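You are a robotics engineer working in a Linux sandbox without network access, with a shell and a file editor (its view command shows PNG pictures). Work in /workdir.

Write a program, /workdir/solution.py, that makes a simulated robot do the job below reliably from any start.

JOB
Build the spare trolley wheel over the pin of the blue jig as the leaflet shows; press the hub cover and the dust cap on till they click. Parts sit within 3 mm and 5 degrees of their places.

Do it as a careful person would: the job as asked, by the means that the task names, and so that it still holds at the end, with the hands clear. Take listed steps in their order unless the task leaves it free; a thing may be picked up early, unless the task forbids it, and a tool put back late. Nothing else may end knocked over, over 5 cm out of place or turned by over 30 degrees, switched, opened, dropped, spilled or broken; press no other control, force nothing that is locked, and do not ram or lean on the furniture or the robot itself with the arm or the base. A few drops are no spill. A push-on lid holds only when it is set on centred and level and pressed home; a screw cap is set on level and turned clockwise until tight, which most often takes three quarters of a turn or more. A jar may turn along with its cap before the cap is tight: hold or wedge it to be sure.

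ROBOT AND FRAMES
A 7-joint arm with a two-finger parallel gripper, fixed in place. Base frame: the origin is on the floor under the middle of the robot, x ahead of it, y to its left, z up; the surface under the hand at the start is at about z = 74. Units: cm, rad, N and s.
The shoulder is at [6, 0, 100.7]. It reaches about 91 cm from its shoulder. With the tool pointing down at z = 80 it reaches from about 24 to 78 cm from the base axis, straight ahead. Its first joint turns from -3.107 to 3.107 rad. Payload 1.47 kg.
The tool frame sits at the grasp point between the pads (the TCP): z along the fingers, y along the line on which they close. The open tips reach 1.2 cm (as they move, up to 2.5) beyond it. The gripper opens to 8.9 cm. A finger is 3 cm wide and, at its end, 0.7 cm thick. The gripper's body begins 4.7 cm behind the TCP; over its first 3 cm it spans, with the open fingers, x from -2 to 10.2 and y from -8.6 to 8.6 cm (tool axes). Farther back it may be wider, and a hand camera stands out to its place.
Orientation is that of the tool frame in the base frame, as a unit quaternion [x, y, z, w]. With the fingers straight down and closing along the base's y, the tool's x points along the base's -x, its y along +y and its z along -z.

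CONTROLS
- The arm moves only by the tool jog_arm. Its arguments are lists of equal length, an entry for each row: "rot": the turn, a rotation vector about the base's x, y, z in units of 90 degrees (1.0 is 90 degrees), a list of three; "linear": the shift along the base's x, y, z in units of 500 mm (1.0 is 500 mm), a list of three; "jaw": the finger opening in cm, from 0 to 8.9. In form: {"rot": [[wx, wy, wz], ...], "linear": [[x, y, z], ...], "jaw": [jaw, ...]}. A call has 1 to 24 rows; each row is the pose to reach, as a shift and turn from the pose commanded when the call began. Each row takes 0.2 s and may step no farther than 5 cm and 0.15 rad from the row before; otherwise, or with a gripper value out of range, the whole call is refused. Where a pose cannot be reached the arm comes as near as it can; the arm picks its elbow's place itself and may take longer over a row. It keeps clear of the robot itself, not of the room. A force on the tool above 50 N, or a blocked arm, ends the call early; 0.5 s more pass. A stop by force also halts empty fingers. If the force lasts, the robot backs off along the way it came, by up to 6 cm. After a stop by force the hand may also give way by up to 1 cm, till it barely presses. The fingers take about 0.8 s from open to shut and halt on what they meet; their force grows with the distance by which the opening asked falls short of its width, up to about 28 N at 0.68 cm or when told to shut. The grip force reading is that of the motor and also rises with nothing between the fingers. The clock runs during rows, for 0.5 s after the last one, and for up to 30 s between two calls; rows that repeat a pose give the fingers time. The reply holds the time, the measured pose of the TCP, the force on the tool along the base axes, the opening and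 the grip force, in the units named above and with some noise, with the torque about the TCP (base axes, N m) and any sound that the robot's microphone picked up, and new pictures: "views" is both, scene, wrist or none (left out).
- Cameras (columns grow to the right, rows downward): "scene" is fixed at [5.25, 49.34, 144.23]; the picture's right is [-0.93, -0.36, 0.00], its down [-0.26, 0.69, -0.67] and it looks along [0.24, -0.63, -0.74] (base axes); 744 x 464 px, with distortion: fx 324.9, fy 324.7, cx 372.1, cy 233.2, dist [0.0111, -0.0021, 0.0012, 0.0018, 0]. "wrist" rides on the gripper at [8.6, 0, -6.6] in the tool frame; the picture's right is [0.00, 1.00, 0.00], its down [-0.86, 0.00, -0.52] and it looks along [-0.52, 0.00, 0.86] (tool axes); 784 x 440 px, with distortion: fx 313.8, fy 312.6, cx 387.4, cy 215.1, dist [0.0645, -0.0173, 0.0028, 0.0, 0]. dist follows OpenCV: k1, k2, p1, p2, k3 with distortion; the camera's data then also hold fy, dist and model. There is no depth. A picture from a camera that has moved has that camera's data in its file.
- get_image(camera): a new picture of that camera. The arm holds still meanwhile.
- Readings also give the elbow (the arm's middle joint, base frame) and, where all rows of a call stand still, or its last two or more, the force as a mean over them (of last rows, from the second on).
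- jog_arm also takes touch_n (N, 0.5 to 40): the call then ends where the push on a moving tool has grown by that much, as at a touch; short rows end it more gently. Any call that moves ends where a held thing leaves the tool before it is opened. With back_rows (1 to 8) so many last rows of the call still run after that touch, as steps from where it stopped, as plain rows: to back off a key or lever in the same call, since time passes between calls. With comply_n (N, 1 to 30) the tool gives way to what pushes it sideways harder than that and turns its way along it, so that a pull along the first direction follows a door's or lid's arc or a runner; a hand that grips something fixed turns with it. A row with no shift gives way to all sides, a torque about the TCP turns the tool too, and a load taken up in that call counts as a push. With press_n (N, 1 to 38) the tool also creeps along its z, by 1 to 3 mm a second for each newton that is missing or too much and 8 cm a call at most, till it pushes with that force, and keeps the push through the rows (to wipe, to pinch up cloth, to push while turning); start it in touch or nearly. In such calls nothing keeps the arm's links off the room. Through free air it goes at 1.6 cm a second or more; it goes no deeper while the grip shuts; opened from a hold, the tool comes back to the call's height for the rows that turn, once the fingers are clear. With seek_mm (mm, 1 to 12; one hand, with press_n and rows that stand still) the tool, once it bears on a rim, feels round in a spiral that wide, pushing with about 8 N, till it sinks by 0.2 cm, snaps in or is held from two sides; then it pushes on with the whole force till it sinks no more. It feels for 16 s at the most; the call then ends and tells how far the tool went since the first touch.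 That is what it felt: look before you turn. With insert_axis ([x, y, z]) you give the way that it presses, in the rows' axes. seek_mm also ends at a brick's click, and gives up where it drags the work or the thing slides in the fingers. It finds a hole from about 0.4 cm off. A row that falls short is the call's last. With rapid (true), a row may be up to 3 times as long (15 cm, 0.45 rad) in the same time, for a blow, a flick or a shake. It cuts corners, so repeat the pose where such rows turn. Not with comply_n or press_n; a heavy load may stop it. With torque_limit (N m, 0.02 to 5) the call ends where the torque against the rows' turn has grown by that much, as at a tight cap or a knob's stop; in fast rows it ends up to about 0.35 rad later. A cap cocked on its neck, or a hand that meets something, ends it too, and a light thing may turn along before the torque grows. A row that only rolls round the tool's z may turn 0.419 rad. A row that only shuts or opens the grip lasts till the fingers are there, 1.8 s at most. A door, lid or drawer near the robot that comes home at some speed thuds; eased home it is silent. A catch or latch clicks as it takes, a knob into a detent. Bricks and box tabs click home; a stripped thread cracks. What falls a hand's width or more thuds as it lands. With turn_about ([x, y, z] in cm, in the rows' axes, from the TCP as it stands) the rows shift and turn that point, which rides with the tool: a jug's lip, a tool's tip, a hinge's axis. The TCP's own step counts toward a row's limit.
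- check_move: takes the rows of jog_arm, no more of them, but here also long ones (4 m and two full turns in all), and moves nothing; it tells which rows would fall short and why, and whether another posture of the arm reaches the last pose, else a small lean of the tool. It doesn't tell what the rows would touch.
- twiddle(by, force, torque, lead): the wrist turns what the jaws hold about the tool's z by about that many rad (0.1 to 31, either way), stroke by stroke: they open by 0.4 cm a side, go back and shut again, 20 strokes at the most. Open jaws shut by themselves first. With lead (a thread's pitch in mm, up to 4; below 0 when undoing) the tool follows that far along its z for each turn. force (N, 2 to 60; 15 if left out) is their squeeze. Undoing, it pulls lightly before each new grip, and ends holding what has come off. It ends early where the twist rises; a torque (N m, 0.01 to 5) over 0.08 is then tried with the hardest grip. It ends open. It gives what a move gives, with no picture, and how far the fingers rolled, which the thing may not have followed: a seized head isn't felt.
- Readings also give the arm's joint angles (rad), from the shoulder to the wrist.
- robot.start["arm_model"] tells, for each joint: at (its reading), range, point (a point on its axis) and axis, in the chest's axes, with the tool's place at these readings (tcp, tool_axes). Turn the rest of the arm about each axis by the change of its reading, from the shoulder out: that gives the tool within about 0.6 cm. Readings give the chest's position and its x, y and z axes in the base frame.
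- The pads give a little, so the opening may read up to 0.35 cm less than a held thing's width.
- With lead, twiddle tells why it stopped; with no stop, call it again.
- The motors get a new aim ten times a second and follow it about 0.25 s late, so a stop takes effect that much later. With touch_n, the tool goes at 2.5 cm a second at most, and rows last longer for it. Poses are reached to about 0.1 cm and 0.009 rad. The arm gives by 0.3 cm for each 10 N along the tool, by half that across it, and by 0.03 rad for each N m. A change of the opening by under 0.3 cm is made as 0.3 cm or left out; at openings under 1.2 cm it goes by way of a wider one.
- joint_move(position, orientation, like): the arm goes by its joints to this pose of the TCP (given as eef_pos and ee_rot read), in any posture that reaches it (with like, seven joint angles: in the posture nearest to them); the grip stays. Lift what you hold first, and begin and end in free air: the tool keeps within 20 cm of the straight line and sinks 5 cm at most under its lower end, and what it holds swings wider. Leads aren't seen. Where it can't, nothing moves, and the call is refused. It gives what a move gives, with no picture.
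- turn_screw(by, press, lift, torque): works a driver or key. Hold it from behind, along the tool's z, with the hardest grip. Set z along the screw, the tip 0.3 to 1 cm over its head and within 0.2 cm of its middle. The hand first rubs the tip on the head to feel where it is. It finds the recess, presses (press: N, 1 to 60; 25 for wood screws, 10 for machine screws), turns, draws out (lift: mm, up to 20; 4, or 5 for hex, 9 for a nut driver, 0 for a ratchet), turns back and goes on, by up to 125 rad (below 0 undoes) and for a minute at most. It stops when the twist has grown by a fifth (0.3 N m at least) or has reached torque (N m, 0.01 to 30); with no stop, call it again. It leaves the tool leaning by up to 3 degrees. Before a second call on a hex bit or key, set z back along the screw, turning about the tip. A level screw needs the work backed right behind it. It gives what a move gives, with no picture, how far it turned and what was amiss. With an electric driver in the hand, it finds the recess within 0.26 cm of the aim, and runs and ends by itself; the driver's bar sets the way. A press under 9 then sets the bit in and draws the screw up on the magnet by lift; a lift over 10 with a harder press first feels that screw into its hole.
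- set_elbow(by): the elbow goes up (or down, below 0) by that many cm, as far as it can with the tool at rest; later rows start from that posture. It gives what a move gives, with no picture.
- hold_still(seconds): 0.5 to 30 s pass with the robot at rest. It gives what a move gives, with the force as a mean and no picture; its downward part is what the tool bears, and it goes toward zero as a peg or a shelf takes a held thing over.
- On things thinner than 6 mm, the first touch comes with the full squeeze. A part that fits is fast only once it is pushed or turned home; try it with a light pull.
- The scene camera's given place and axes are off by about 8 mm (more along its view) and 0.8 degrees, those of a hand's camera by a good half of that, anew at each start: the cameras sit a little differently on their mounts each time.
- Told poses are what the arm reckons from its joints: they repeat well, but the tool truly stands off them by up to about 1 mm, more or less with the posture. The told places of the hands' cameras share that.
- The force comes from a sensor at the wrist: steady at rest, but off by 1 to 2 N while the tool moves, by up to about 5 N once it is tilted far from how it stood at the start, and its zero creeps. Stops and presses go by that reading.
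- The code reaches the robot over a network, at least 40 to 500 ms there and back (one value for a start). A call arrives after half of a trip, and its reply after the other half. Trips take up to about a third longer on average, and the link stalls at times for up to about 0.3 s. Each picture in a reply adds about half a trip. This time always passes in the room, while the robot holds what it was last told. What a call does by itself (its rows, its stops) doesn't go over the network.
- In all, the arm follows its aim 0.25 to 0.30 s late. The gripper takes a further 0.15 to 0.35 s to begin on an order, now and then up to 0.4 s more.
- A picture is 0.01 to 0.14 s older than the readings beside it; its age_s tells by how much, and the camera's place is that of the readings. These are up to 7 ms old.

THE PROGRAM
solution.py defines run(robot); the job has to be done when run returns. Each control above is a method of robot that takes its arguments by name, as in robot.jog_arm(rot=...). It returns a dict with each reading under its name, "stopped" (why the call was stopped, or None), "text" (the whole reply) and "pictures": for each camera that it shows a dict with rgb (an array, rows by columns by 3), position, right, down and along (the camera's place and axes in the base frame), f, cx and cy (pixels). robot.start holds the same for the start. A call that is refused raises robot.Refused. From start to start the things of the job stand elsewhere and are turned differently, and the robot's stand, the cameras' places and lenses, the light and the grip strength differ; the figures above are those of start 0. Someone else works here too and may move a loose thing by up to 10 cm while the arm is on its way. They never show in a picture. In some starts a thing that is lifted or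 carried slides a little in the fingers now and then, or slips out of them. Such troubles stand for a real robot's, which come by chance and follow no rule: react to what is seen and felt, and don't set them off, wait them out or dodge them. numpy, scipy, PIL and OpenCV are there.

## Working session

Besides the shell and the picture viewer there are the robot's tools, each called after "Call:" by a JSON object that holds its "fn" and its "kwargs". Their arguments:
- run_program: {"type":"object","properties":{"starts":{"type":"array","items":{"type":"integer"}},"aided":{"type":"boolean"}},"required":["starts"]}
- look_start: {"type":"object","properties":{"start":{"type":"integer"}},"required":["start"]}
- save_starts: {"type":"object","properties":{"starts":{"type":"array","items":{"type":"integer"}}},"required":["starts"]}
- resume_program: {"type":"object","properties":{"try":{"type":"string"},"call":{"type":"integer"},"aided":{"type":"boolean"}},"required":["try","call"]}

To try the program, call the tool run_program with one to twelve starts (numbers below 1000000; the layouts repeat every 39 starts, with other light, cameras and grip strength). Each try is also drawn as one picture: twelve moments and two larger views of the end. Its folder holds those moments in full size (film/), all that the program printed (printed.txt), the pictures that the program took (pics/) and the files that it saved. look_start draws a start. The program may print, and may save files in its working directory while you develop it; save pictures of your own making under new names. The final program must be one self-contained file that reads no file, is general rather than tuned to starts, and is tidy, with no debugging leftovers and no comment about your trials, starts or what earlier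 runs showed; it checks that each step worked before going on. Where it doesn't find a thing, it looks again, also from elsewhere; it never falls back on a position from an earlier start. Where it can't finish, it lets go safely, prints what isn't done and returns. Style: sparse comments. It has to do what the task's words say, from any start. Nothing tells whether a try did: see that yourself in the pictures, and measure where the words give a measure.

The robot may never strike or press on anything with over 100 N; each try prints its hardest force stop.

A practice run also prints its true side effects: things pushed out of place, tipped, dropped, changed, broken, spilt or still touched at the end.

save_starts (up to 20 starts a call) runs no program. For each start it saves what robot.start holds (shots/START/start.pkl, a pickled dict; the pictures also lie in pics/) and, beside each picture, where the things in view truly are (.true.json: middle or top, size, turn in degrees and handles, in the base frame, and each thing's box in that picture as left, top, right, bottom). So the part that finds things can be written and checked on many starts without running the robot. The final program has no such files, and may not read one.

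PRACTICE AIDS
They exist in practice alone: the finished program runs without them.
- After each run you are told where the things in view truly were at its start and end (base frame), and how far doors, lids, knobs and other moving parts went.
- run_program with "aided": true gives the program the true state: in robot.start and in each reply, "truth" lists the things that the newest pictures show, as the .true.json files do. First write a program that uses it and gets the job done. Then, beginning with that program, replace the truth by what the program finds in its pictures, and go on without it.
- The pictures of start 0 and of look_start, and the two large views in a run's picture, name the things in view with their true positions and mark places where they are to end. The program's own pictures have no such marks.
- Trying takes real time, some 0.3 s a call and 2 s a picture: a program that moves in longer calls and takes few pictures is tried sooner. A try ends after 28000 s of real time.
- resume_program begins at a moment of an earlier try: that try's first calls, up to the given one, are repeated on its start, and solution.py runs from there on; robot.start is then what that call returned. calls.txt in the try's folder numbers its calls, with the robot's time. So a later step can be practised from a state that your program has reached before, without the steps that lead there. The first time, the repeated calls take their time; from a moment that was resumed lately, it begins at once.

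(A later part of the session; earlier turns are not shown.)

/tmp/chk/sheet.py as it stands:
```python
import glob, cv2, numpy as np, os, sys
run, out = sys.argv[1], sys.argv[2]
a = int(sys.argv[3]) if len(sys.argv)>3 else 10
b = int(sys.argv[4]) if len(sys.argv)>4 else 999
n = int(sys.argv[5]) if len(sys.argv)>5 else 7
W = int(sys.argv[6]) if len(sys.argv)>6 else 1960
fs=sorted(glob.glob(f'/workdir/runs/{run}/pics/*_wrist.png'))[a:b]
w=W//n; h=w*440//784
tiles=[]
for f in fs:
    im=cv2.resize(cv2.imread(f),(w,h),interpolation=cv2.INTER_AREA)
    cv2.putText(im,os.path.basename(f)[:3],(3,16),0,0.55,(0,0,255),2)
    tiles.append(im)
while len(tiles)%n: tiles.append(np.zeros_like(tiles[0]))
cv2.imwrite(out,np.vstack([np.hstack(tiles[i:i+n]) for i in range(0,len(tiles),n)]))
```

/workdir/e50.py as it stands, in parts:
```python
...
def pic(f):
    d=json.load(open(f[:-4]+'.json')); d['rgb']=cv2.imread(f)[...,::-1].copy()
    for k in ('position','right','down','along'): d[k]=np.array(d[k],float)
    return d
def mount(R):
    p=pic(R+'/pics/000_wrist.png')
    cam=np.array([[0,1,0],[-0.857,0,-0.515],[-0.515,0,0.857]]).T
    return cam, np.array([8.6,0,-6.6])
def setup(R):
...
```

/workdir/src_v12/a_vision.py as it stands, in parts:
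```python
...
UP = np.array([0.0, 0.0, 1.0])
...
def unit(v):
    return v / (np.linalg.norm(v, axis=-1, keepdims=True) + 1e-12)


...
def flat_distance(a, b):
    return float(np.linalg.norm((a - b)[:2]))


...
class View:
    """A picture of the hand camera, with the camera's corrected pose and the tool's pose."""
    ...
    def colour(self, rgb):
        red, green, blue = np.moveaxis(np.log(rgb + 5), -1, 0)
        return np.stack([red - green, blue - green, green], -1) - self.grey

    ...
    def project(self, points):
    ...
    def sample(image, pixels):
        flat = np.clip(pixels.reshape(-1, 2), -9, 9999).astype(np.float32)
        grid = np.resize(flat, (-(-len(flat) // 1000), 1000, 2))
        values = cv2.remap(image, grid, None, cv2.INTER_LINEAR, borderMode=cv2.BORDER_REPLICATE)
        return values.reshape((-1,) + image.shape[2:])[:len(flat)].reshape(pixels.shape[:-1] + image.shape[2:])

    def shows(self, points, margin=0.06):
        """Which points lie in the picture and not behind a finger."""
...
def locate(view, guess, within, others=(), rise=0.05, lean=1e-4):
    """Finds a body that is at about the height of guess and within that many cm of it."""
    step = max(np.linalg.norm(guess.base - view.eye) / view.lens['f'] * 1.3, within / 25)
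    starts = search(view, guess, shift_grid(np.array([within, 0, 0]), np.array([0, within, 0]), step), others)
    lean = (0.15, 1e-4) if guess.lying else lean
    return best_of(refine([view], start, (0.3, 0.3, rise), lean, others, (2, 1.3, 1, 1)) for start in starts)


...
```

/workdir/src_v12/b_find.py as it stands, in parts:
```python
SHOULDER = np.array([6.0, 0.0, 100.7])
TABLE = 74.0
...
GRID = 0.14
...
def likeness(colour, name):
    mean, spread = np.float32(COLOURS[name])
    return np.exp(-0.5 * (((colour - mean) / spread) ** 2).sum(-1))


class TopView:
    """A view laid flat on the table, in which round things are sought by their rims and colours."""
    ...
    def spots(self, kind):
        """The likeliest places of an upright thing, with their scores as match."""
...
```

Call:
{"fn": "run_program", "kwargs": {"starts": [418,424,425,426,427,428,429,430,431,432,433,434]}}

```text
start 418: the program ran to its end; ended at 559 s after 323 calls; force stops 0; side effects: none; picture: runs/054_start418/film.png
truly, at the start (base frame, cm): axle sleeve middle [67.7, -12.6, 77.7], turned -67.0 degrees; ball bearing middle [63.2, 20.2, 74.5], turned 47.0 degrees; spacer tube middle [65.1, -5.6, 75.3], turned 35.0 degrees; hub dish middle [76.4, 9.1, 75.5], turned 180.0 degrees; wheel tyre middle [49.6, 16.4, 75.2], turned 151.0 degrees; ball bearing middle [74.0, -23.5, 74.5], turned -171.0 degrees; hub cover middle [55.5, -0.1, 75.3], turned 77.0 degrees; dust cap middle [77.0, -12.6, 74.6], turned 152.0 degrees
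truly, at the end (base frame, cm): axle sleeve middle [65.5, 6.0, 77.8], turned -94.0 degrees; wheel tyre middle [65.5, 6.0, 77.1], turned 140.0 degrees; hub cover middle [65.5, 6.0, 78.5], turned 81.0 degrees; dust cap middle [65.5, 6.0, 79.6], turned 168.0 degrees; peg block middle [67.7, -12.6, 75.3], turned -67.0 degrees; wheel leaflet middle [96.4, 6.0, 87.3], turned -90.0 degrees; retaining ring middle [65.2, 38.0, 74.6], turned 90.0 degrees; thumb nut middle [72.2, 38.2, 74.8], turned 90.0 degrees; retaining ring middle [58.0, 38.3, 74.6], turned 90.0 degrees; cable carton middle [54.5, -25.8, 74.8], turned -93.0 degrees; thumb nut middle [79.0, 37.8, 74.8], turned 90.0 degrees
truly, parts that move: flat brown box left back ear turns from 90 (shut) to 0 (open) degrees: 0 at the start, 0 to 0 on the way, 0 at the end; flat brown box left lid wing turns from 90 (shut) to 0 (open) degrees: 0 at the start, 0 to 0 on the way, 0 at the end; flat brown box left side turns from 90 (shut) to 0 (open) degrees: 0 at the start, 0 to 0 on the way, 0 at the end; flat brown box left front ear turns from 90 (shut) to 0 (open) degrees: -0 at the start, -0 to -0 on the way, -0 at the end; flat brown box lid turns from 90 (shut) to 0 (open) degrees: -0 at the start, -0 to -0 on the way, -0 at the end; flat brown box lid flap turns from 90 (shut) to 0 (open) degrees: 0 at the start, 0 to 0 on the way, 0 at the end; flat brown box back wall turns from 90 (shut) to 0 (open) degrees: -0 at the start, -0 to -0 on the way, -0 at the end
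The wheel is built.

start 424: the program ran to its end; ended at 507 s after 298 calls; force stops 0; side effects: none; picture: runs/054_start424/film.png
truly, at the start (base frame, cm): axle sleeve middle [73.5, -2.3, 77.7], turned -87.0 degrees; ball bearing middle [66.7, 20.9, 74.5], turned -52.0 degrees; spacer tube middle [77.4, 17.8, 75.3], turned 21.0 degrees; hub dish middle [71.1, 36.5, 75.5], turned -99.0 degrees; wheel tyre middle [48.2, 30.3, 75.2], turned 74.0 degrees; ball bearing middle [67.4, 13.6, 74.5], turned -95.0 degrees; hub cover middle [46.2, 11.2, 75.3], turned 128.0 degrees; dust cap middle [59.7, 0.7, 74.6], turned 117.0 degrees; retaining ring middle [53.0, 48.3, 74.6], turned 90.0 degrees; retaining ring middle [60.2, 48.0, 74.6], turned 90.0 degrees; retaining ring middle [52.5, 55.5, 74.6], turned 90.0 degrees; thumb nut middle [67.2, 48.2, 74.8], turned 90.0 degrees; retaining ring middle [59.8, 55.3, 74.6], turned 90.0 degrees; thumb nut middle [74.0, 47.8, 74.8], turned 90.0 degrees; retaining ring middle [67.0, 55.4, 74.6], turned 90.0 degrees
truly, at the end (base frame, cm): axle sleeve middle [60.5, 16.0, 77.7], turned -61.0 degrees; wheel tyre middle [60.4, 16.0, 77.1], turned 54.0 degrees; hub cover middle [60.4, 16.0, 78.5], turned 127.0 degrees; dust cap middle [60.4, 16.0, 79.6], turned 133.0 degrees; peg block middle [73.5, -2.3, 75.3], turned -87.0 degrees; wheel leaflet middle [91.1, 17.2, 87.3], turned -92.0 degrees; retaining ring middle [60.2, 48.0, 74.6], turned 90.0 degrees; thumb nut middle [67.2, 48.2, 74.8], turned 90.0 degrees; retaining ring middle [53.0, 48.3, 74.6], turned 90.0 degrees; cable carton middle [49.5, -15.8, 74.8], turned -93.0 degrees; thumb nut middle [74.0, 47.8, 74.8], turned 90.0 degrees
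truly, parts that move: flat brown box left back ear turns from 90 (shut) to 0 (open) degrees: 0 at the start, 0 to 0 on the way, 0 at the end; flat brown box left lid wing turns from 90 (shut) to 0 (open) degrees: 0 at the start, 0 to 0 on the way, 0 at the end; flat brown box left side turns from 90 (shut) to 0 (open) degrees: 0 at the start, 0 to 0 on the way, 0 at the end; flat brown box lid flap turns from 90 (shut) to 0 (open) degrees: 0 at the start, 0 to 0 on the way, 0 at the end; flat brown box lid turns from 90 (shut) to 0 (open) degrees: -0 at the start, -0 to -0 on the way, -0 at the end; flat brown box left front ear turns from 90 (shut) to 0 (open) degrees: -0 at the start, -0 to -0 on the way, -0 at the end
The wheel is built.

start 425: the program ran to its end; ended at 417 s after 268 calls; force stops 0; side effects: none; picture: runs/054_start425/film.png
truly, at the start (base frame, cm): axle sleeve middle [64.7, -0.6, 77.7], turned -92.0 degrees; ball bearing middle [69.8, 17.8, 74.5], turned 123.0 degrees; spacer tube middle [67.6, 8.7, 75.3], turned -75.0 degrees; hub dish middle [39.8, 38.9, 75.5], turned -176.0 degrees; wheel tyre middle [41.0, 19.0, 75.2], turned -53.0 degrees; ball bearing middle [73.7, -9.4, 74.5], turned -163.0 degrees; hub cover middle [47.8, -1.6, 75.3], turned 99.0 degrees; dust cap middle [53.8, -14.3, 74.6], turned -90.0 degrees; cable carton middle [44.5, -15.8, 74.8], turned -93.0 degrees; peg block middle [64.7, -0.6, 75.3], turned -92.0 degrees; ink carton middle [31.0, -15.6, 74.9], turned -86.0 degrees; flat brown box left back ear middle [47.0, -23.9, 74.1], turned to 0.0 degrees (shut 90.0, open 0.0); flat brown box left side middle [37.8, -23.8, 74.1], turned to 0.0 degrees (shut 90.0, open 0.0); flat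 brown box left lid wing middle [56.0, -24.9, 74.1], turned to 0.0 degrees (shut 90.0, open 0.0); flat brown box left front ear middle [28.6, -23.8, 74.1], turned to -0.0 degrees (shut 90.0, open 0.0)
truly, at the end (base frame, cm): axle sleeve middle [55.5, 16.0, 77.7], turned -76.0 degrees; wheel tyre middle [55.3, 15.9, 77.1], turned -64.0 degrees; ball bearing middle [55.4, 16.0, 79.3], turned -34.0 degrees; hub cover middle [55.4, 16.0, 78.5], turned 118.0 degrees; dust cap middle [55.4, 16.0, 79.6], turned -55.0 degrees; peg block middle [64.7, -0.6, 75.3], turned -92.0 degrees; wheel leaflet middle [85.2, 15.2, 87.3], turned -89.0 degrees; retaining ring middle [55.2, 48.0, 74.6], turned 90.0 degrees; thumb nut middle [62.2, 48.2, 74.8], turned 90.0 degrees; retaining ring middle [48.0, 48.3, 74.6], turned 90.0 degrees; cable carton middle [44.5, -15.8, 74.8], turned -93.0 degrees; thumb nut middle [69.0, 47.8, 74.8], turned 90.0 degrees
truly, parts that move: flat brown box left back ear turns from 90 (shut) to 0 (open) degrees: 0 at the start, 0 to 0 on the way, 0 at the end; flat brown box left side turns from 90 (shut) to 0 (open) degrees: 0 at the start, 0 to 0 on the way, 0 at the end; flat brown box left lid wing turns from 90 (shut) to 0 (open) degrees: 0 at the start, 0 to 0 on the way, 0 at the end; flat brown box left front ear turns from 90 (shut) to 0 (open) degrees: -0 at the start, -0 to -0 on the way, -0 at the end; flat brown box lid flap turns from 90 (shut) to 0 (open) degrees: 0 at the start, 0 to 0 on the way, 0 at the end; flat brown box lid turns from 90 (shut) to 0 (open) degrees: -0 at the start, -0 to -0 on the way, -0 at the end; flat brown box back wall turns from 90 (shut) to 0 (open) degrees: -0 at the start, -0 to -0 on the way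, -0 at the end
The wheel is built.

start 426: the program ran to its end; ended at 566 s after 320 calls; force stops 0; side effects: none; picture: runs/054_start426/film.png
truly, at the start (base frame, cm): axle sleeve middle [71.4, 11.1, 77.7], turned -61.0 degrees; ball bearing middle [59.3, 12.5, 74.5], turned -91.0 degrees; spacer tube middle [40.1, 18.2, 75.3], turned 150.0 degrees; hub dish middle [67.0, 42.1, 75.5], turned 98.0 degrees; wheel tyre middle [42.0, 33.8, 75.2], turned -36.0 degrees; ball bearing middle [59.1, 4.1, 74.5], turned 110.0 degrees; hub cover middle [48.1, 5.4, 75.3], turned 54.0 degrees; dust cap middle [64.2, 24.2, 74.6], turned -62.0 degrees; retaining ring middle [48.0, 53.3, 74.6], turned 90.0 degrees; retaining ring middle [47.5, 60.5, 74.6], turned 90.0 degrees; retaining ring middle [55.2, 53.0, 74.6], turned 90.0 degrees; retaining ring middle [54.8, 60.3, 74.6], turned 90.0 degrees
truly, at the end (base frame, cm): axle sleeve middle [55.4, 21.0, 77.8], turned -56.0 degrees; wheel tyre middle [55.4, 21.0, 77.1], turned -59.0 degrees; hub cover middle [55.4, 21.0, 78.5], turned 68.0 degrees; dust cap middle [55.4, 21.0, 79.6], turned -55.0 degrees; peg block middle [71.3, 11.1, 75.3], turned -61.0 degrees; wheel leaflet middle [86.5, 16.4, 87.3], turned -89.0 degrees; retaining ring middle [55.2, 53.0, 74.6], turned 90.0 degrees; thumb nut middle [62.2, 53.2, 74.8], turned 90.0 degrees; retaining ring middle [48.0, 53.3, 74.6], turned 90.0 degrees; cable carton middle [44.5, -10.8, 74.8], turned -93.0 degrees; thumb nut middle [69.0, 52.8, 74.8], turned 90.0 degrees
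truly, parts that move: flat brown box left back ear turns from 90 (shut) to 0 (open) degrees: 0 at the start, 0 to 0 on the way, 0 at the end; flat brown box left lid wing turns from 90 (shut) to 0 (open) degrees: 0 at the start, 0 to 0 on the way, 0 at the end; flat brown box left side turns from 90 (shut) to 0 (open) degrees: 0 at the start, 0 to 0 on the way, 0 at the end; flat brown box left front ear turns from 90 (shut) to 0 (open) degrees: -0 at the start, -0 to -0 on the way, -0 at the end; flat brown box lid flap turns from 90 (shut) to 0 (open) degrees: 0 at the start, 0 to 0 on the way, 0 at the end; flat brown box back wall turns from 90 (shut) to 0 (open) degrees: -0 at the start, -0 to -0 on the way, -0 at the end; flat brown box lid turns from 90 (shut) to 0 (open) degrees: -0 at the start, -0 to -0 on the way, -0 at the end
The wheel is built.

start 427: the program ran to its end; ended at 477 s after 309 calls; force stops 0; side effects: none; picture: runs/054_start427/film.png
truly, at the start (base frame, cm): axle sleeve middle [56.5, 11.3, 77.7], turned -125.0 degrees; ball bearing middle [37.6, 26.4, 74.5], turned -173.0 degrees; spacer tube middle [63.5, 9.8, 75.3], turned -159.0 degrees; hub dish middle [63.0, 36.6, 75.5], turned -157.0 degrees; wheel tyre middle [38.9, 43.9, 75.2], turned -5.0 degrees; ball bearing middle [62.9, 23.4, 74.5], turned -61.0 degrees; hub cover middle [37.4, 14.2, 75.3], turned 152.0 degrees; dust cap middle [62.1, 3.0, 74.6], turned 167.0 degrees; cable carton middle [44.5, -5.8, 74.8], turned -93.0 degrees; peg block middle [56.5, 11.3, 75.3], turned -125.0 degrees; ink carton middle [31.0, -5.6, 74.9], turned -86.0 degrees; flat brown box left back ear middle [47.0, -13.8, 74.1], turned to 0.0 degrees (shut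 90.0, open 0.0); flat brown box left side middle [37.8, -13.8, 74.1], turned to 0.0 degrees (shut 90.0, open 0.0); flat brown box left lid wing middle [56.0, -14.9, 74.1], turned to 0.0 degrees (shut 90.0, open 0.0); flat brown box left front ear middle [28.6, -13.8, 74.1], turned to -0.0 degrees (shut 90.0, open 0.0)
truly, at the end (base frame, cm): axle sleeve middle [55.4, 26.0, 77.8], turned -96.0 degrees; wheel tyre middle [55.4, 26.1, 77.1], turned -33.0 degrees; hub cover middle [55.4, 26.0, 78.5], turned 154.0 degrees; dust cap middle [55.4, 26.0, 79.6], turned -168.0 degrees; peg block middle [56.5, 11.3, 75.3], turned -125.0 degrees; wheel leaflet middle [85.8, 23.9, 87.3], turned -89.0 degrees; retaining ring middle [55.2, 58.0, 74.6], turned 90.0 degrees; thumb nut middle [62.2, 58.2, 74.8], turned 90.0 degrees; retaining ring middle [48.0, 58.3, 74.6], turned 90.0 degrees; cable carton middle [44.5, -5.8, 74.8], turned -93.0 degrees; thumb nut middle [69.0, 57.8, 74.8], turned 90.0 degrees
truly, parts that move: flat brown box left back ear turns from 90 (shut) to 0 (open) degrees: 0 at the start, 0 to 0 on the way, 0 at the end; flat brown box left side turns from 90 (shut) to 0 (open) degrees: 0 at the start, 0 to 0 on the way, 0 at the end; flat brown box left lid wing turns from 90 (shut) to 0 (open) degrees: 0 at the start, 0 to 0 on the way, 0 at the end; flat brown box left front ear turns from 90 (shut) to 0 (open) degrees: -0 at the start, -0 to -0 on the way, -0 at the end; flat brown box lid turns from 90 (shut) to 0 (open) degrees: -0 at the start, -0 to -0 on the way, -0 at the end; flat brown box lid flap turns from 90 (shut) to 0 (open) degrees: 0 at the start, 0 to 0 on the way, 0 at the end
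The wheel is built.

start 428: the program ran to its end; ended at 547 s after 314 calls; force stops 0; side effects: none; picture: runs/054_start428/film.png
truly, at the start (base frame, cm): axle sleeve middle [74.5, 17.1, 77.7], turned -125.0 degrees; ball bearing middle [65.2, 10.6, 74.5], turned 72.0 degrees; spacer tube middle [60.7, -0.8, 75.3], turned 146.0 degrees; hub dish middle [64.4, 33.8, 75.5], turned -11.0 degrees; wheel tyre middle [45.7, 40.4, 75.2], turned 14.0 degrees; ball bearing middle [67.6, -7.5, 74.5], turned -144.0 degrees; hub cover middle [50.3, 2.7, 75.3], turned 167.0 degrees; dust cap middle [52.6, 25.7, 74.6], turned 89.0 degrees; cable carton middle [49.5, -10.8, 74.8], turned -93.0 degrees; ink carton middle [36.0, -10.6, 74.9], turned -86.0 degrees; flat brown box left back ear middle [52.0, -18.8, 74.1], turned to 0.0 degrees (shut 90.0, open 0.0); flat brown box left side middle [42.8, -18.8, 74.1], turned to 0.0 degrees (shut 90.0, open 0.0); flat brown box left lid wing middle [61.0, -19.9, 74.1], turned to 0.0 degrees (shut 90.0, open 0.0); flat brown box left front ear middle [33.6, -18.8, 74.1], turned to -0.0 degrees (shut 90.0, open 0.0); peg block middle [74.5, 17.1, 75.3], turned -125.0 degrees; flat brown box back wall middle [52.0, -31.0, 74.1], turned to -0.0 degrees (shut 90.0, open 0.0)
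truly, at the end (base frame, cm): axle sleeve middle [60.5, 21.0, 77.7], turned -119.0 degrees; wheel tyre middle [60.4, 21.0, 77.1], turned -10.0 degrees; ball bearing middle [60.5, 21.0, 79.4], turned -101.0 degrees; hub cover middle [60.4, 20.9, 78.5], turned -176.0 degrees; dust cap middle [60.4, 20.9, 79.6], turned 102.0 degrees; peg block middle [74.5, 17.1, 75.3], turned -125.0 degrees; wheel leaflet middle [91.9, 23.1, 87.3], turned -89.0 degrees; retaining ring middle [60.2, 53.0, 74.6], turned 90.0 degrees; thumb nut middle [67.2, 53.2, 74.8], turned 90.0 degrees; retaining ring middle [53.0, 53.3, 74.6], turned 90.0 degrees; cable carton middle [49.5, -10.8, 74.8], turned -93.0 degrees; thumb nut middle [74.0, 52.8, 74.8], turned 90.0 degrees
truly, parts that move: flat brown box left back ear turns from 90 (shut) to 0 (open) degrees: 0 at the start, 0 to 0 on the way, 0 at the end; flat brown box left side turns from 90 (shut) to 0 (open) degrees: 0 at the start, 0 to 0 on the way, 0 at the end; flat brown box left lid wing turns from 90 (shut) to 0 (open) degrees: 0 at the start, 0 to 0 on the way, 0 at the end; flat brown box left front ear turns from 90 (shut) to 0 (open) degrees: -0 at the start, -0 to -0 on the way, -0 at the end; flat brown box back wall turns from 90 (shut) to 0 (open) degrees: -0 at the start, -0 to -0 on the way, -0 at the end; flat brown box lid flap turns from 90 (shut) to 0 (open) degrees: 0 at the start, 0 to 0 on the way, 0 at the end; flat brown box lid turns from 90 (shut) to 0 (open) degrees: -0 at the start, -0 to -0 on the way, -0 at the end
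The wheel is built.

start 429: the program ran to its end; ended at 465 s after 298 calls; force stops 0; side effects: none; picture: runs/054_start429/film.png
truly, at the start (base frame, cm): axle sleeve middle [76.4, 20.3, 77.7], turned -87.0 degrees; ball bearing middle [58.7, 31.6, 74.5], turned -143.0 degrees; spacer tube middle [42.4, 3.2, 75.3], turned 119.0 degrees; hub dish middle [74.7, 33.7, 75.5], turned -94.0 degrees; wheel tyre middle [45.8, 29.7, 75.2], turned 98.0 degrees; ball bearing middle [64.7, 29.1, 74.5], turned -161.0 degrees; hub cover middle [45.6, 12.8, 75.3], turned -167.0 degrees; dust cap middle [67.5, 10.7, 74.6], turned 67.0 degrees; ink carton middle [36.0, -10.6, 74.9], turned -86.0 degrees; cable carton middle [49.5, -10.8, 74.8], turned -93.0 degrees; flat brown box left side middle [42.8, -18.8, 74.1], turned to 0.0 degrees (shut 90.0, open 0.0); flat brown box left front ear middle [33.6, -18.8, 74.1], turned to -0.0 degrees (shut 90.0, open 0.0); flat brown box left back ear middle [52.0, -18.8, 74.1], turned to 0.0 degrees (shut 90.0, open 0.0); flat brown box left lid wing middle [61.0, -19.9, 74.1], turned to 0.0 degrees (shut 90.0, open 0.0)
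truly, at the end (base frame, cm): axle sleeve middle [60.5, 21.0, 77.7], turned -84.0 degrees; wheel tyre middle [60.5, 21.0, 77.1], turned 83.0 degrees; hub cover middle [60.5, 21.0, 78.5], turned -164.0 degrees; dust cap middle [60.5, 21.0, 79.6], turned 101.0 degrees; peg block middle [76.4, 20.3, 75.3], turned -87.0 degrees; wheel leaflet middle [91.4, 21.0, 87.3], turned -90.0 degrees; retaining ring middle [60.2, 53.0, 74.6], turned 90.0 degrees; thumb nut middle [67.2, 53.2, 74.8], turned 90.0 degrees; retaining ring middle [53.0, 53.3, 74.6], turned 90.0 degrees; cable carton middle [49.5, -10.8, 74.8], turned -93.0 degrees; thumb nut middle [74.0, 52.8, 74.8], turned 90.0 degrees
truly, parts that move: flat brown box left side turns from 90 (shut) to 0 (open) degrees: 0 at the start, 0 to 0 on the way, 0 at the end; flat brown box left front ear turns from 90 (shut) to 0 (open) degrees: -0 at the start, -0 to -0 on the way, -0 at the end; flat brown box left back ear turns from 90 (shut) to 0 (open) degrees: 0 at the start, 0 to 0 on the way, 0 at the end; flat brown box left lid wing turns from 90 (shut) to 0 (open) degrees: 0 at the start, 0 to 0 on the way, 0 at the end; flat brown box front wall turns from 90 (shut) to 0 (open) degrees: -0 at the start, -0 to -0 on the way, -0 at the end; flat brown box lid flap turns from 90 (shut) to 0 (open) degrees: 0 at the start, 0 to 0 on the way, 0 at the end
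The wheel is built.

start 430: the program ran to its end; ended at 509 s after 322 calls; force stops 0; side effects: none; picture: runs/054_start430/film.png
truly, at the start (base frame, cm): axle sleeve middle [66.5, 1.4, 77.7], turned -103.0 degrees; ball bearing middle [71.6, 27.9, 74.5], turned 74.0 degrees; spacer tube middle [73.1, 16.8, 75.3], turned -177.0 degrees; hub dish middle [69.9, 43.1, 75.5], turned -78.0 degrees; wheel tyre middle [49.7, 39.3, 75.2], turned -82.0 degrees; ball bearing middle [65.3, 12.9, 74.5], turned -167.0 degrees; hub cover middle [44.2, 9.7, 75.3], turned 60.0 degrees; dust cap middle [57.2, 13.4, 74.6], turned -173.0 degrees; retaining ring middle [53.0, 53.3, 74.6], turned 90.0 degrees; retaining ring middle [60.2, 53.0, 74.6], turned 90.0 degrees; retaining ring middle [52.5, 60.5, 74.6], turned 90.0 degrees; thumb nut middle [67.2, 53.2, 74.8], turned 90.0 degrees; retaining ring middle [59.8, 60.3, 74.6], turned 90.0 degrees
truly, at the end (base frame, cm): axle sleeve middle [60.5, 21.0, 77.7], turned -92.0 degrees; wheel tyre middle [60.4, 21.0, 77.1], turned -103.0 degrees; hub cover middle [60.4, 21.0, 78.5], turned 66.0 degrees; dust cap middle [60.4, 21.0, 79.6], turned 172.0 degrees; peg block middle [66.5, 1.4, 75.3], turned -103.0 degrees; wheel leaflet middle [91.4, 21.0, 87.3], turned -90.0 degrees; retaining ring middle [60.2, 53.0, 74.6], turned 90.0 degrees; thumb nut middle [67.2, 53.2, 74.8], turned 90.0 degrees; retaining ring middle [53.0, 53.3, 74.6], turned 90.0 degrees; cable carton middle [49.5, -10.8, 74.8], turned -93.0 degrees; thumb nut middle [74.0, 52.8, 74.8], turned 90.0 degrees
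truly, parts that move: flat brown box left back ear turns from 90 (shut) to 0 (open) degrees: 0 at the start, 0 to 0 on the way, 0 at the end; flat brown box left lid wing turns from 90 (shut) to 0 (open) degrees: 0 at the start, 0 to 0 on the way, 0 at the end; flat brown box left side turns from 90 (shut) to 0 (open) degrees: 0 at the start, 0 to 0 on the way, 0 at the end; flat brown box lid flap turns from 90 (shut) to 0 (open) degrees: 0 at the start, 0 to 0 on the way, 0 at the end; flat brown box left front ear turns from 90 (shut) to 0 (open) degrees: -0 at the start, -0 to -0 on the way, -0 at the end
The wheel is built.

start 431: the program ran to its end; ended at 656 s after 345 calls; force stops 0; side effects: none; picture: runs/054_start431/film.png
truly, at the start (base frame, cm): axle sleeve middle [81.0, -7.6, 77.7], turned -107.0 degrees; ball bearing middle [83.6, -18.4, 74.5], turned 119.0 degrees; spacer tube middle [70.8, -2.5, 75.3], turned -50.0 degrees; hub dish middle [70.1, 20.5, 75.5], turned -12.0 degrees; wheel tyre middle [55.2, 24.1, 75.2], turned -176.0 degrees; ball bearing middle [76.6, 1.0, 74.5], turned -26.0 degrees; hub cover middle [56.1, -2.4, 75.3], turned 136.0 degrees; dust cap middle [50.2, 11.8, 74.6], turned 67.0 degrees; ink carton middle [41.0, -25.6, 74.9], turned -86.0 degrees; cable carton middle [54.5, -25.8, 74.8], turned -93.0 degrees; flat brown box left front ear middle [38.6, -33.8, 74.1], turned to -0.0 degrees (shut 90.0, open 0.0); flat brown box left side middle [47.8, -33.8, 74.1], turned to 0.0 degrees (shut 90.0, open 0.0); flat brown box left back ear middle [57.0, -33.8, 74.1], turned to 0.0 degrees (shut 90.0, open 0.0); flat brown box left lid wing middle [66.0, -34.9, 74.1], turned to 0.0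 degrees (shut 90.0, open 0.0); flat brown box front wall middle [38.7, -46.0, 74.1], turned to -0.0 degrees (shut 90.0, open 0.0); flat brown box middle [47.8, -46.0, 74.1], turned -90.0 degrees
truly, at the end (base frame, cm): axle sleeve middle [65.5, 6.0, 77.8], turned -94.0 degrees; ball bearing middle [65.5, 6.0, 79.4], turned 161.0 degrees; wheel tyre middle [65.4, 6.0, 77.1], turned 163.0 degrees; hub cover middle [65.4, 6.0, 78.5], turned 141.0 degrees; dust cap middle [65.4, 6.0, 79.6], turned 58.0 degrees; peg block middle [81.0, -7.6, 75.3], turned -107.0 degrees; wheel leaflet middle [96.3, 7.7, 87.3], turned -90.0 degrees; retaining ring middle [65.2, 38.0, 74.6], turned 90.0 degrees; thumb nut middle [72.2, 38.2, 74.8], turned 90.0 degrees; retaining ring middle [58.0, 38.3, 74.6], turned 90.0 degrees; cable carton middle [54.5, -25.8, 74.8], turned -93.0 degrees; thumb nut middle [79.0, 37.8, 74.8], turned 90.0 degrees
truly, parts that move: flat brown box left front ear turns from 90 (shut) to 0 (open) degrees: -0 at the start, -0 to -0 on the way, -0 at the end; flat brown box left side turns from 90 (shut) to 0 (open) degrees: 0 at the start, 0 to 0 on the way, 0 at the end; flat brown box left back ear turns from 90 (shut) to 0 (open) degrees: 0 at the start, 0 to 0 on the way, 0 at the end; flat brown box left lid wing turns from 90 (shut) to 0 (open) degrees: 0 at the start, 0 to 0 on the way, 0 at the end; flat brown box front wall turns from 90 (shut) to 0 (open) degrees: -0 at the start, -0 to -0 on the way, -0 at the end; flat brown box lid flap turns from 90 (shut) to 0 (open) degrees: 0 at the start, 0 to 0 on the way, 0 at the end; flat brown box lid turns from 90 (shut) to 0 (open) degrees: -0 at the start, -0 to -0 on the way, -0 at the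 end
The wheel is built.

start 432: the program ran to its end; ended at 542 s after 311 calls; force stops 0; side effects: none; picture: runs/054_start432/film.png
truly, at the start (base frame, cm): axle sleeve middle [75.5, 3.3, 77.7], turned -112.0 degrees; ball bearing middle [59.3, 4.8, 74.5], turned 165.0 degrees; spacer tube middle [49.5, 16.7, 75.3], turned -88.0 degrees; hub dish middle [70.7, 35.5, 75.5], turned -83.0 degrees; wheel tyre middle [52.8, 34.6, 75.2], turned -16.0 degrees; ball bearing middle [63.2, -5.5, 74.5], turned 132.0 degrees; hub cover middle [70.7, 16.1, 75.3], turned -171.0 degrees; dust cap middle [83.5, -6.3, 74.6], turned 132.0 degrees; retaining ring middle [53.0, 48.3, 74.6], turned 90.0 degrees; retaining ring middle [52.5, 55.5, 74.6], turned 90.0 degrees; retaining ring middle [60.2, 48.0, 74.6], turned 90.0 degrees
truly, at the end (base frame, cm): axle sleeve middle [60.5, 16.0, 77.7], turned -91.0 degrees; ball bearing middle [60.4, 16.0, 79.4], turned -169.0 degrees; wheel tyre middle [60.4, 16.0, 77.1], turned -36.0 degrees; hub cover middle [60.4, 16.0, 78.5], turned -159.0 degrees; dust cap middle [60.4, 16.0, 79.6], turned 155.0 degrees; peg block middle [75.5, 3.3, 75.3], turned -112.0 degrees; wheel leaflet middle [90.8, 22.5, 87.3], turned -90.0 degrees; retaining ring middle [60.2, 48.0, 74.6], turned 90.0 degrees; thumb nut middle [67.2, 48.2, 74.8], turned 90.0 degrees; retaining ring middle [53.0, 48.3, 74.6], turned 90.0 degrees; cable carton middle [49.5, -15.8, 74.8], turned -93.0 degrees; thumb nut middle [74.0, 47.8, 74.8], turned 90.0 degrees
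truly, parts that move: flat brown box left back ear turns from 90 (shut) to 0 (open) degrees: 0 at the start, 0 to 0 on the way, 0 at the end; flat brown box left lid wing turns from 90 (shut) to 0 (open) degrees: 0 at the start, 0 to 0 on the way, 0 at the end; flat brown box lid turns from 90 (shut) to 0 (open) degrees: -0 at the start, -0 to -0 on the way, -0 at the end; flat brown box lid flap turns from 90 (shut) to 0 (open) degrees: 0 at the start, 0 to 0 on the way, 0 at the end; flat brown box left side turns from 90 (shut) to 0 (open) degrees: 0 at the start, 0 to 0 on the way, 0 at the end; flat brown box back wall turns from 90 (shut) to 0 (open) degrees: -0 at the start, -0 to -0 on the way, -0 at the end; flat brown box left front ear turns from 90 (shut) to 0 (open) degrees: -0 at the start, -0 to -0 on the way, -0 at the end
The wheel is built.

start 433: the program ran to its end; ended at 627 s after 321 calls; force stops 0; side effects: none; picture: runs/054_start433/film.png
truly, at the start (base frame, cm): axle sleeve middle [68.6, 16.4, 77.7], turned -99.0 degrees; ball bearing middle [45.6, 29.4, 74.5], turned -40.0 degrees; spacer tube middle [58.6, 15.0, 75.3], turned 151.0 degrees; hub dish middle [66.7, 39.1, 75.5], turned -98.0 degrees; wheel tyre middle [52.5, 43.5, 75.2], turned -90.0 degrees; ball bearing middle [35.9, 32.8, 74.5], turned 5.0 degrees; hub cover middle [45.2, 8.0, 75.3], turned -29.0 degrees; dust cap middle [69.3, 7.3, 74.6], turned -159.0 degrees; retaining ring middle [48.0, 58.3, 74.6], turned 90.0 degrees; retaining ring middle [47.5, 65.5, 74.6], turned 90.0 degrees; retaining ring middle [55.2, 58.0, 74.6], turned 90.0 degrees; retaining ring middle [54.8, 65.3, 74.6], turned 90.0 degrees
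truly, at the end (base frame, cm): axle sleeve middle [55.4, 26.0, 77.8], turned -68.0 degrees; wheel tyre middle [55.4, 26.1, 77.1], turned -107.0 degrees; ball bearing middle [55.4, 26.0, 79.4], turned 4.0 degrees; hub cover middle [55.4, 26.0, 78.5], turned -17.0 degrees; dust cap middle [55.4, 26.0, 79.6], turned -140.0 degrees; peg block middle [68.6, 16.4, 75.3], turned -99.0 degrees; wheel leaflet middle [86.9, 29.0, 87.3], turned -89.0 degrees; retaining ring middle [55.2, 58.0, 74.6], turned 90.0 degrees; thumb nut middle [62.2, 58.2, 74.8], turned 90.0 degrees; retaining ring middle [48.0, 58.3, 74.6], turned 90.0 degrees; cable carton middle [44.5, -5.8, 74.8], turned -93.0 degrees; thumb nut middle [69.0, 57.8, 74.8], turned 90.0 degrees
truly, parts that move: flat brown box left lid wing turns from 90 (shut) to 0 (open) degrees: 0 at the start, 0 to 0 on the way, 0 at the end; flat brown box left back ear turns from 90 (shut) to 0 (open) degrees: 0 at the start, 0 to 0 on the way, 0 at the end; flat brown box left side turns from 90 (shut) to 0 (open) degrees: 0 at the start, 0 to 0 on the way, 0 at the end; flat brown box lid flap turns from 90 (shut) to 0 (open) degrees: 0 at the start, 0 to 0 on the way, 0 at the end; flat brown box lid turns from 90 (shut) to 0 (open) degrees: -0 at the start, -0 to -0 on the way, -0 at the end; flat brown box back wall turns from 90 (shut) to 0 (open) degrees: -0 at the start, -0 to -0 on the way, -0 at the end; flat brown box left front ear turns from 90 (shut) to 0 (open) degrees: -0 at the start, -0 to -0 on the way, -0 at the end; flat brown box front wall turns from 90 (shut) to 0 (open) degrees: -0 at the start, -0 to -0 on the way, -0 at the end
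The wheel is built.

start 434: the program ran to its end; ended at 649 s after 311 calls; force stops 0; side effects: none; picture: runs/054_start434/film.png
truly, at the start (base frame, cm): axle sleeve middle [71.7, -4.8, 77.7], turned -93.0 degrees; ball bearing middle [73.1, 9.4, 74.5], turned 54.0 degrees; spacer tube middle [46.3, -1.8, 75.3], turned -114.0 degrees; hub dish middle [61.8, 26.5, 75.5], turned -156.0 degrees; wheel tyre middle [35.3, 15.8, 75.2], turned 29.0 degrees; ball bearing middle [65.2, 10.7, 74.5], turned 125.0 degrees; hub cover middle [56.4, -7.5, 75.3], turned 105.0 degrees; dust cap middle [62.3, -19.1, 74.6], turned -143.0 degrees; flat brown box left side middle [37.8, -33.8, 74.1], turned to 0.0 degrees (shut 90.0, open 0.0); flat brown box left back ear middle [47.0, -33.8, 74.1], turned to 0.0 degrees (shut 90.0, open 0.0); cable carton middle [44.5, -25.8, 74.8], turned -93.0 degrees; flat brown box middle [37.8, -46.0, 74.1], turned -90.0 degrees; ink carton middle [31.0, -25.6, 74.9], turned -86.0 degrees; flat brown box left front ear middle [28.6, -33.8, 74.1], turned to -0.0 degrees (shut 90.0, open 0.0); flat brown box back wall middle [47.0, -46.0, 74.1], turned to -0.0 degrees (shut 90.0, open 0.0); flat brown box left lid wing middle [56.0, -34.9, 74.1], turned to 0.0 degrees (shut 90.0, open 0.0)
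truly, at the end (base frame, cm): ball bearing middle [55.5, 6.0, 79.4], turned -15.0 degrees; wheel tyre middle [55.5, 6.0, 77.1], turned -37.0 degrees; hub cover middle [55.5, 6.0, 78.5], turned 29.0 degrees; dust cap middle [62.3, -19.1, 74.6], turned -143.0 degrees; cable carton middle [44.5, -25.8, 74.8], turned -93.0 degrees; flat brown box left back ear middle [47.0, -33.8, 74.1], turned to 0.0 degrees (shut 90.0, open 0.0); ink carton middle [31.0, -25.6, 74.9], turned -86.0 degrees; flat brown box left side middle [37.8, -33.8, 74.1], turned to 0.0 degrees (shut 90.0, open 0.0); flat brown box left lid wing middle [56.0, -34.9, 74.1], turned to 0.0 degrees (shut 90.0, open 0.0); flat brown box left front ear middle [28.6, -33.8, 74.1], turned to -0.0 degrees (shut 90.0, open 0.0); flat brown box back wall middle [47.0, -46.0, 74.1], turned to -0.0 degrees (shut 90.0, open 0.0); flat brown box lid middle [55.7, -46.0, 74.1], turned to -0.0 degrees (shut 90.0, open 0.0); flat brown box middle [37.8, -46.0, 74.1], turned -90.0 degrees; peg block middle [71.7, -4.8, 75.3], turned -93.0 degrees; flat brown box lid flap middle [63.9, -46.0, 74.1], turned to 0.0 degrees (shut 90.0, open 0.0); flat brown box front wall middle [28.7, -46.0, 74.1], turned to -0.0 degrees (shut 90.0, open 0.0)
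truly, parts that move: flat brown box left side turns from 90 (shut) to 0 (open) degrees: 0 at the start, 0 to 0 on the way, 0 at the end; flat brown box left back ear turns from 90 (shut) to 0 (open) degrees: 0 at the start, 0 to 0 on the way, 0 at the end; flat brown box left front ear turns from 90 (shut) to 0 (open) degrees: -0 at the start, -0 to -0 on the way, -0 at the end; flat brown box back wall turns from 90 (shut) to 0 (open) degrees: -0 at the start, -0 to -0 on the way, -0 at the end; flat brown box left lid wing turns from 90 (shut) to 0 (open) degrees: 0 at the start, 0 to 0 on the way, 0 at the end; flat brown box lid flap turns from 90 (shut) to 0 (open) degrees: 0 at the start, 0 to 0 on the way, 0 at the end; flat brown box lid turns from 90 (shut) to 0 (open) degrees: -0 at the start, -0 to -0 on the way, -0 at the end; flat brown box front wall turns from 90 (shut) to 0 (open) degrees: -0 at the start, -0 to -0 on the way, -0 at the end
Not done: the cap was not found; the cap is not fitted
```

```bash
cd /workdir && n=$(ls runs/054_start434/pics/*_wrist.png | wc -l); python3 /tmp/chk/sheet.py 054_start434 /tmp/chk/s.png $((n-12)) 999 4 1400; cat > e54.py <<'E'
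from e50 import *
np.set_printoptions(precision=2,suppress=True)
R='runs/054_start434'; cor,jig=setup(R); m=mount(R)
T=np.array([62.3,-19.1,74])
fs=sorted(glob.glob(R+'/pics/*_wrist.png'))
for f in fs[11:12]+fs[-12:]:
    v=View(pic(f),m,cor,8.9)
    if not v.shows(T[None])[0]: continue
    s=[b for b in TopView(v).spots('cap') if flat_distance(b.base,T)<1.5]
    t=np.linspace(0,2*np.pi,24)[:,None]
    c=lambda r,h: v.colour(v.sample(v.rgb,v.project(T+h*UP+r*np.c_[np.cos(t),np.sin(t),0*t])))
    print(f[-13:-10],['%.2f fit %.2f'%(b.match,locate(v,b,0.4).match) for b in s],c(1.6,1.3).mean(0),'%.2f'%likeness(c(1.6,1.3),'yellow').mean(),c(3.8,0).mean(0),'%.2f'%likeness(c(3.8,0),'table').mean(),v.grey)
E
python3 e54.py
```

```text
028 ['0.89 fit 0.82'] [ 0.26 -0.98  0.01] 0.97 [-0.   -0.   -0.16] 0.96 [-0.1   0.01  4.71]
334 ['0.93 fit 0.86'] [ 0.25 -0.98  0.12] 0.99 [ 0.   -0.   -0.04] 0.96 [-0.11  0.02  4.76]
336 ['0.68 fit 0.64'] [ 0.26 -1.36  0.1 ] 0.66 [ 0.01 -0.02 -0.09] 0.88 [-0.11  0.02  4.8 ]
341 ['0.80 fit 0.79'] [ 0.26 -1.28  0.11] 0.78 [ 0.01 -0.01 -0.08] 0.96 [-0.11  0.02  4.76]
343 ['0.81 fit 0.72'] [ 0.23 -0.73  0.13] 0.78 [ 0.   -0.   -0.03] 0.94 [-0.1   0.02  4.75]
352 ['0.60 fit 0.64'] [ 0.25 -1.33  0.13] 0.71 [-0.   -0.01 -0.06] 0.95 [-0.1   0.01  4.76]
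```

View /tmp/chk/s.png

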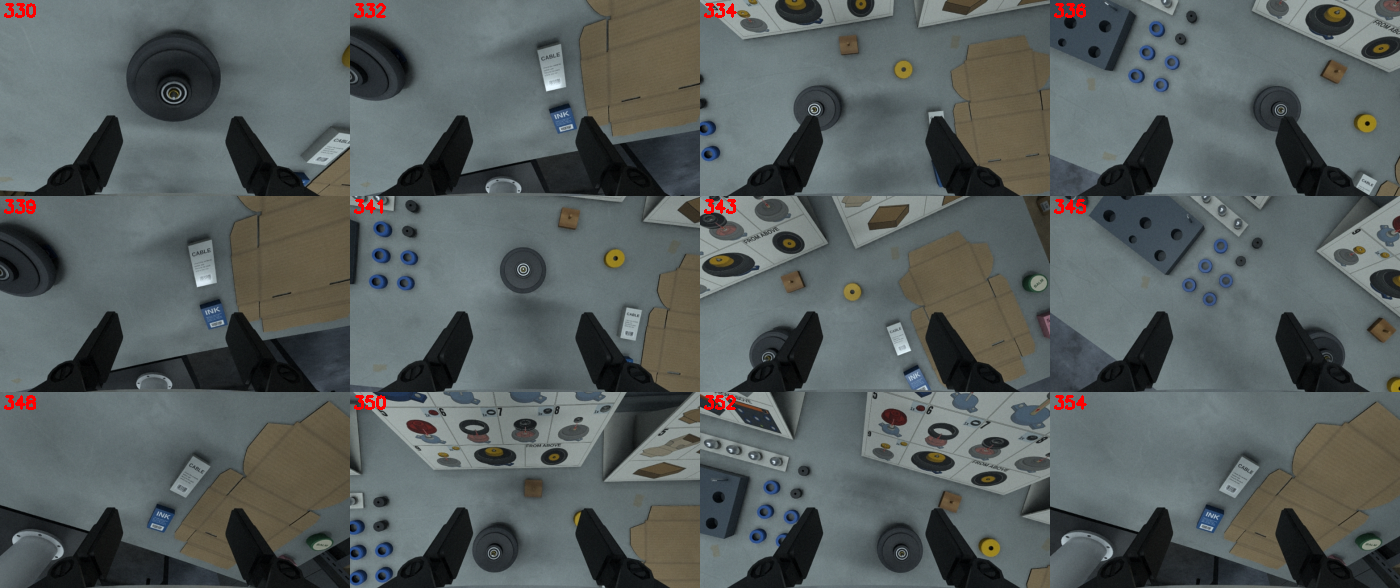

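```bash
cd /workdir && cat > e55.py <<'E'
from e50 import *
np.set_printoptions(precision=1,suppress=True)
def lines(self):
    neutral = self.valid * (cv2.blur(self.colour[..., 0], (21, 21)) < 0.12)
    L = cv2.createLineSegmentDetector(0, 0.5).detect(np.uint8(np.clip(128 + 150 * self.colour[..., 2], 0, 255)))[0]
    for ends in L.reshape(-1, 2, 2):
        a, b = (np.r_[self.corner + GRID * end[::-1], TABLE] for end in ends)
        way, length = unit(b - a), flat_distance(a, b)
        back = np.cross(UP, way)
        if length > 20 and back @ unit(a + b - 2 * SHOULDER) > 0.55 and View.sample(neutral, np.linspace(*ends)).mean() > 0.6:
            yield a,b,back,View.sample(neutral, np.linspace(*ends)).mean()
def surveys(R):
    cor,jig=setup(R); m=mount(R)
    V=[View(pic(f),m,cor,8.9) for f in sorted(glob.glob(R+'/pics/*_wrist.png'))[9:15]]
    return [v for v in V if abs(v.tool[2]-105)<1.5][:2],jig
if __name__=='__main__':
    ims=[]
    for v in surveys('runs/054_start434')[0]:
        im=np.ascontiguousarray(v.rgb[...,::-1].astype(np.uint8))
        for a,b,back,n in lines(TopView(v)):
            print(a,b,round(back @ unit(a + b - 2 * SHOULDER),2),round(n,2))
            cv2.polylines(im,[np.int32(v.project(np.linspace(a,b)))],False,(0,0,255),1)
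        ims.append(im)
    cv2.imwrite('/tmp/chk/s.png',np.hstack(ims))
E
python3 e55.py
```

```text
[77.7 23.7 74. ] [ 77.4 -18.9  74. ] 0.94 1.0
[63.7 74.3 74. ] [63.5 52.5 74. ] 0.63 0.93
[67.4 70.4 74. ] [67.4 43.8 74. ] 0.7 1.0
[ 73.4 -25.7  74. ] [ 73.3 -57.9  74. ] 0.81 0.96
[77.6 23.9 74. ] [ 77.3 -18.4  74. ] 0.94 1.0
[36.5  4.3 74. ] [ 33.3 -20.6  74. ] 0.74 0.79
```

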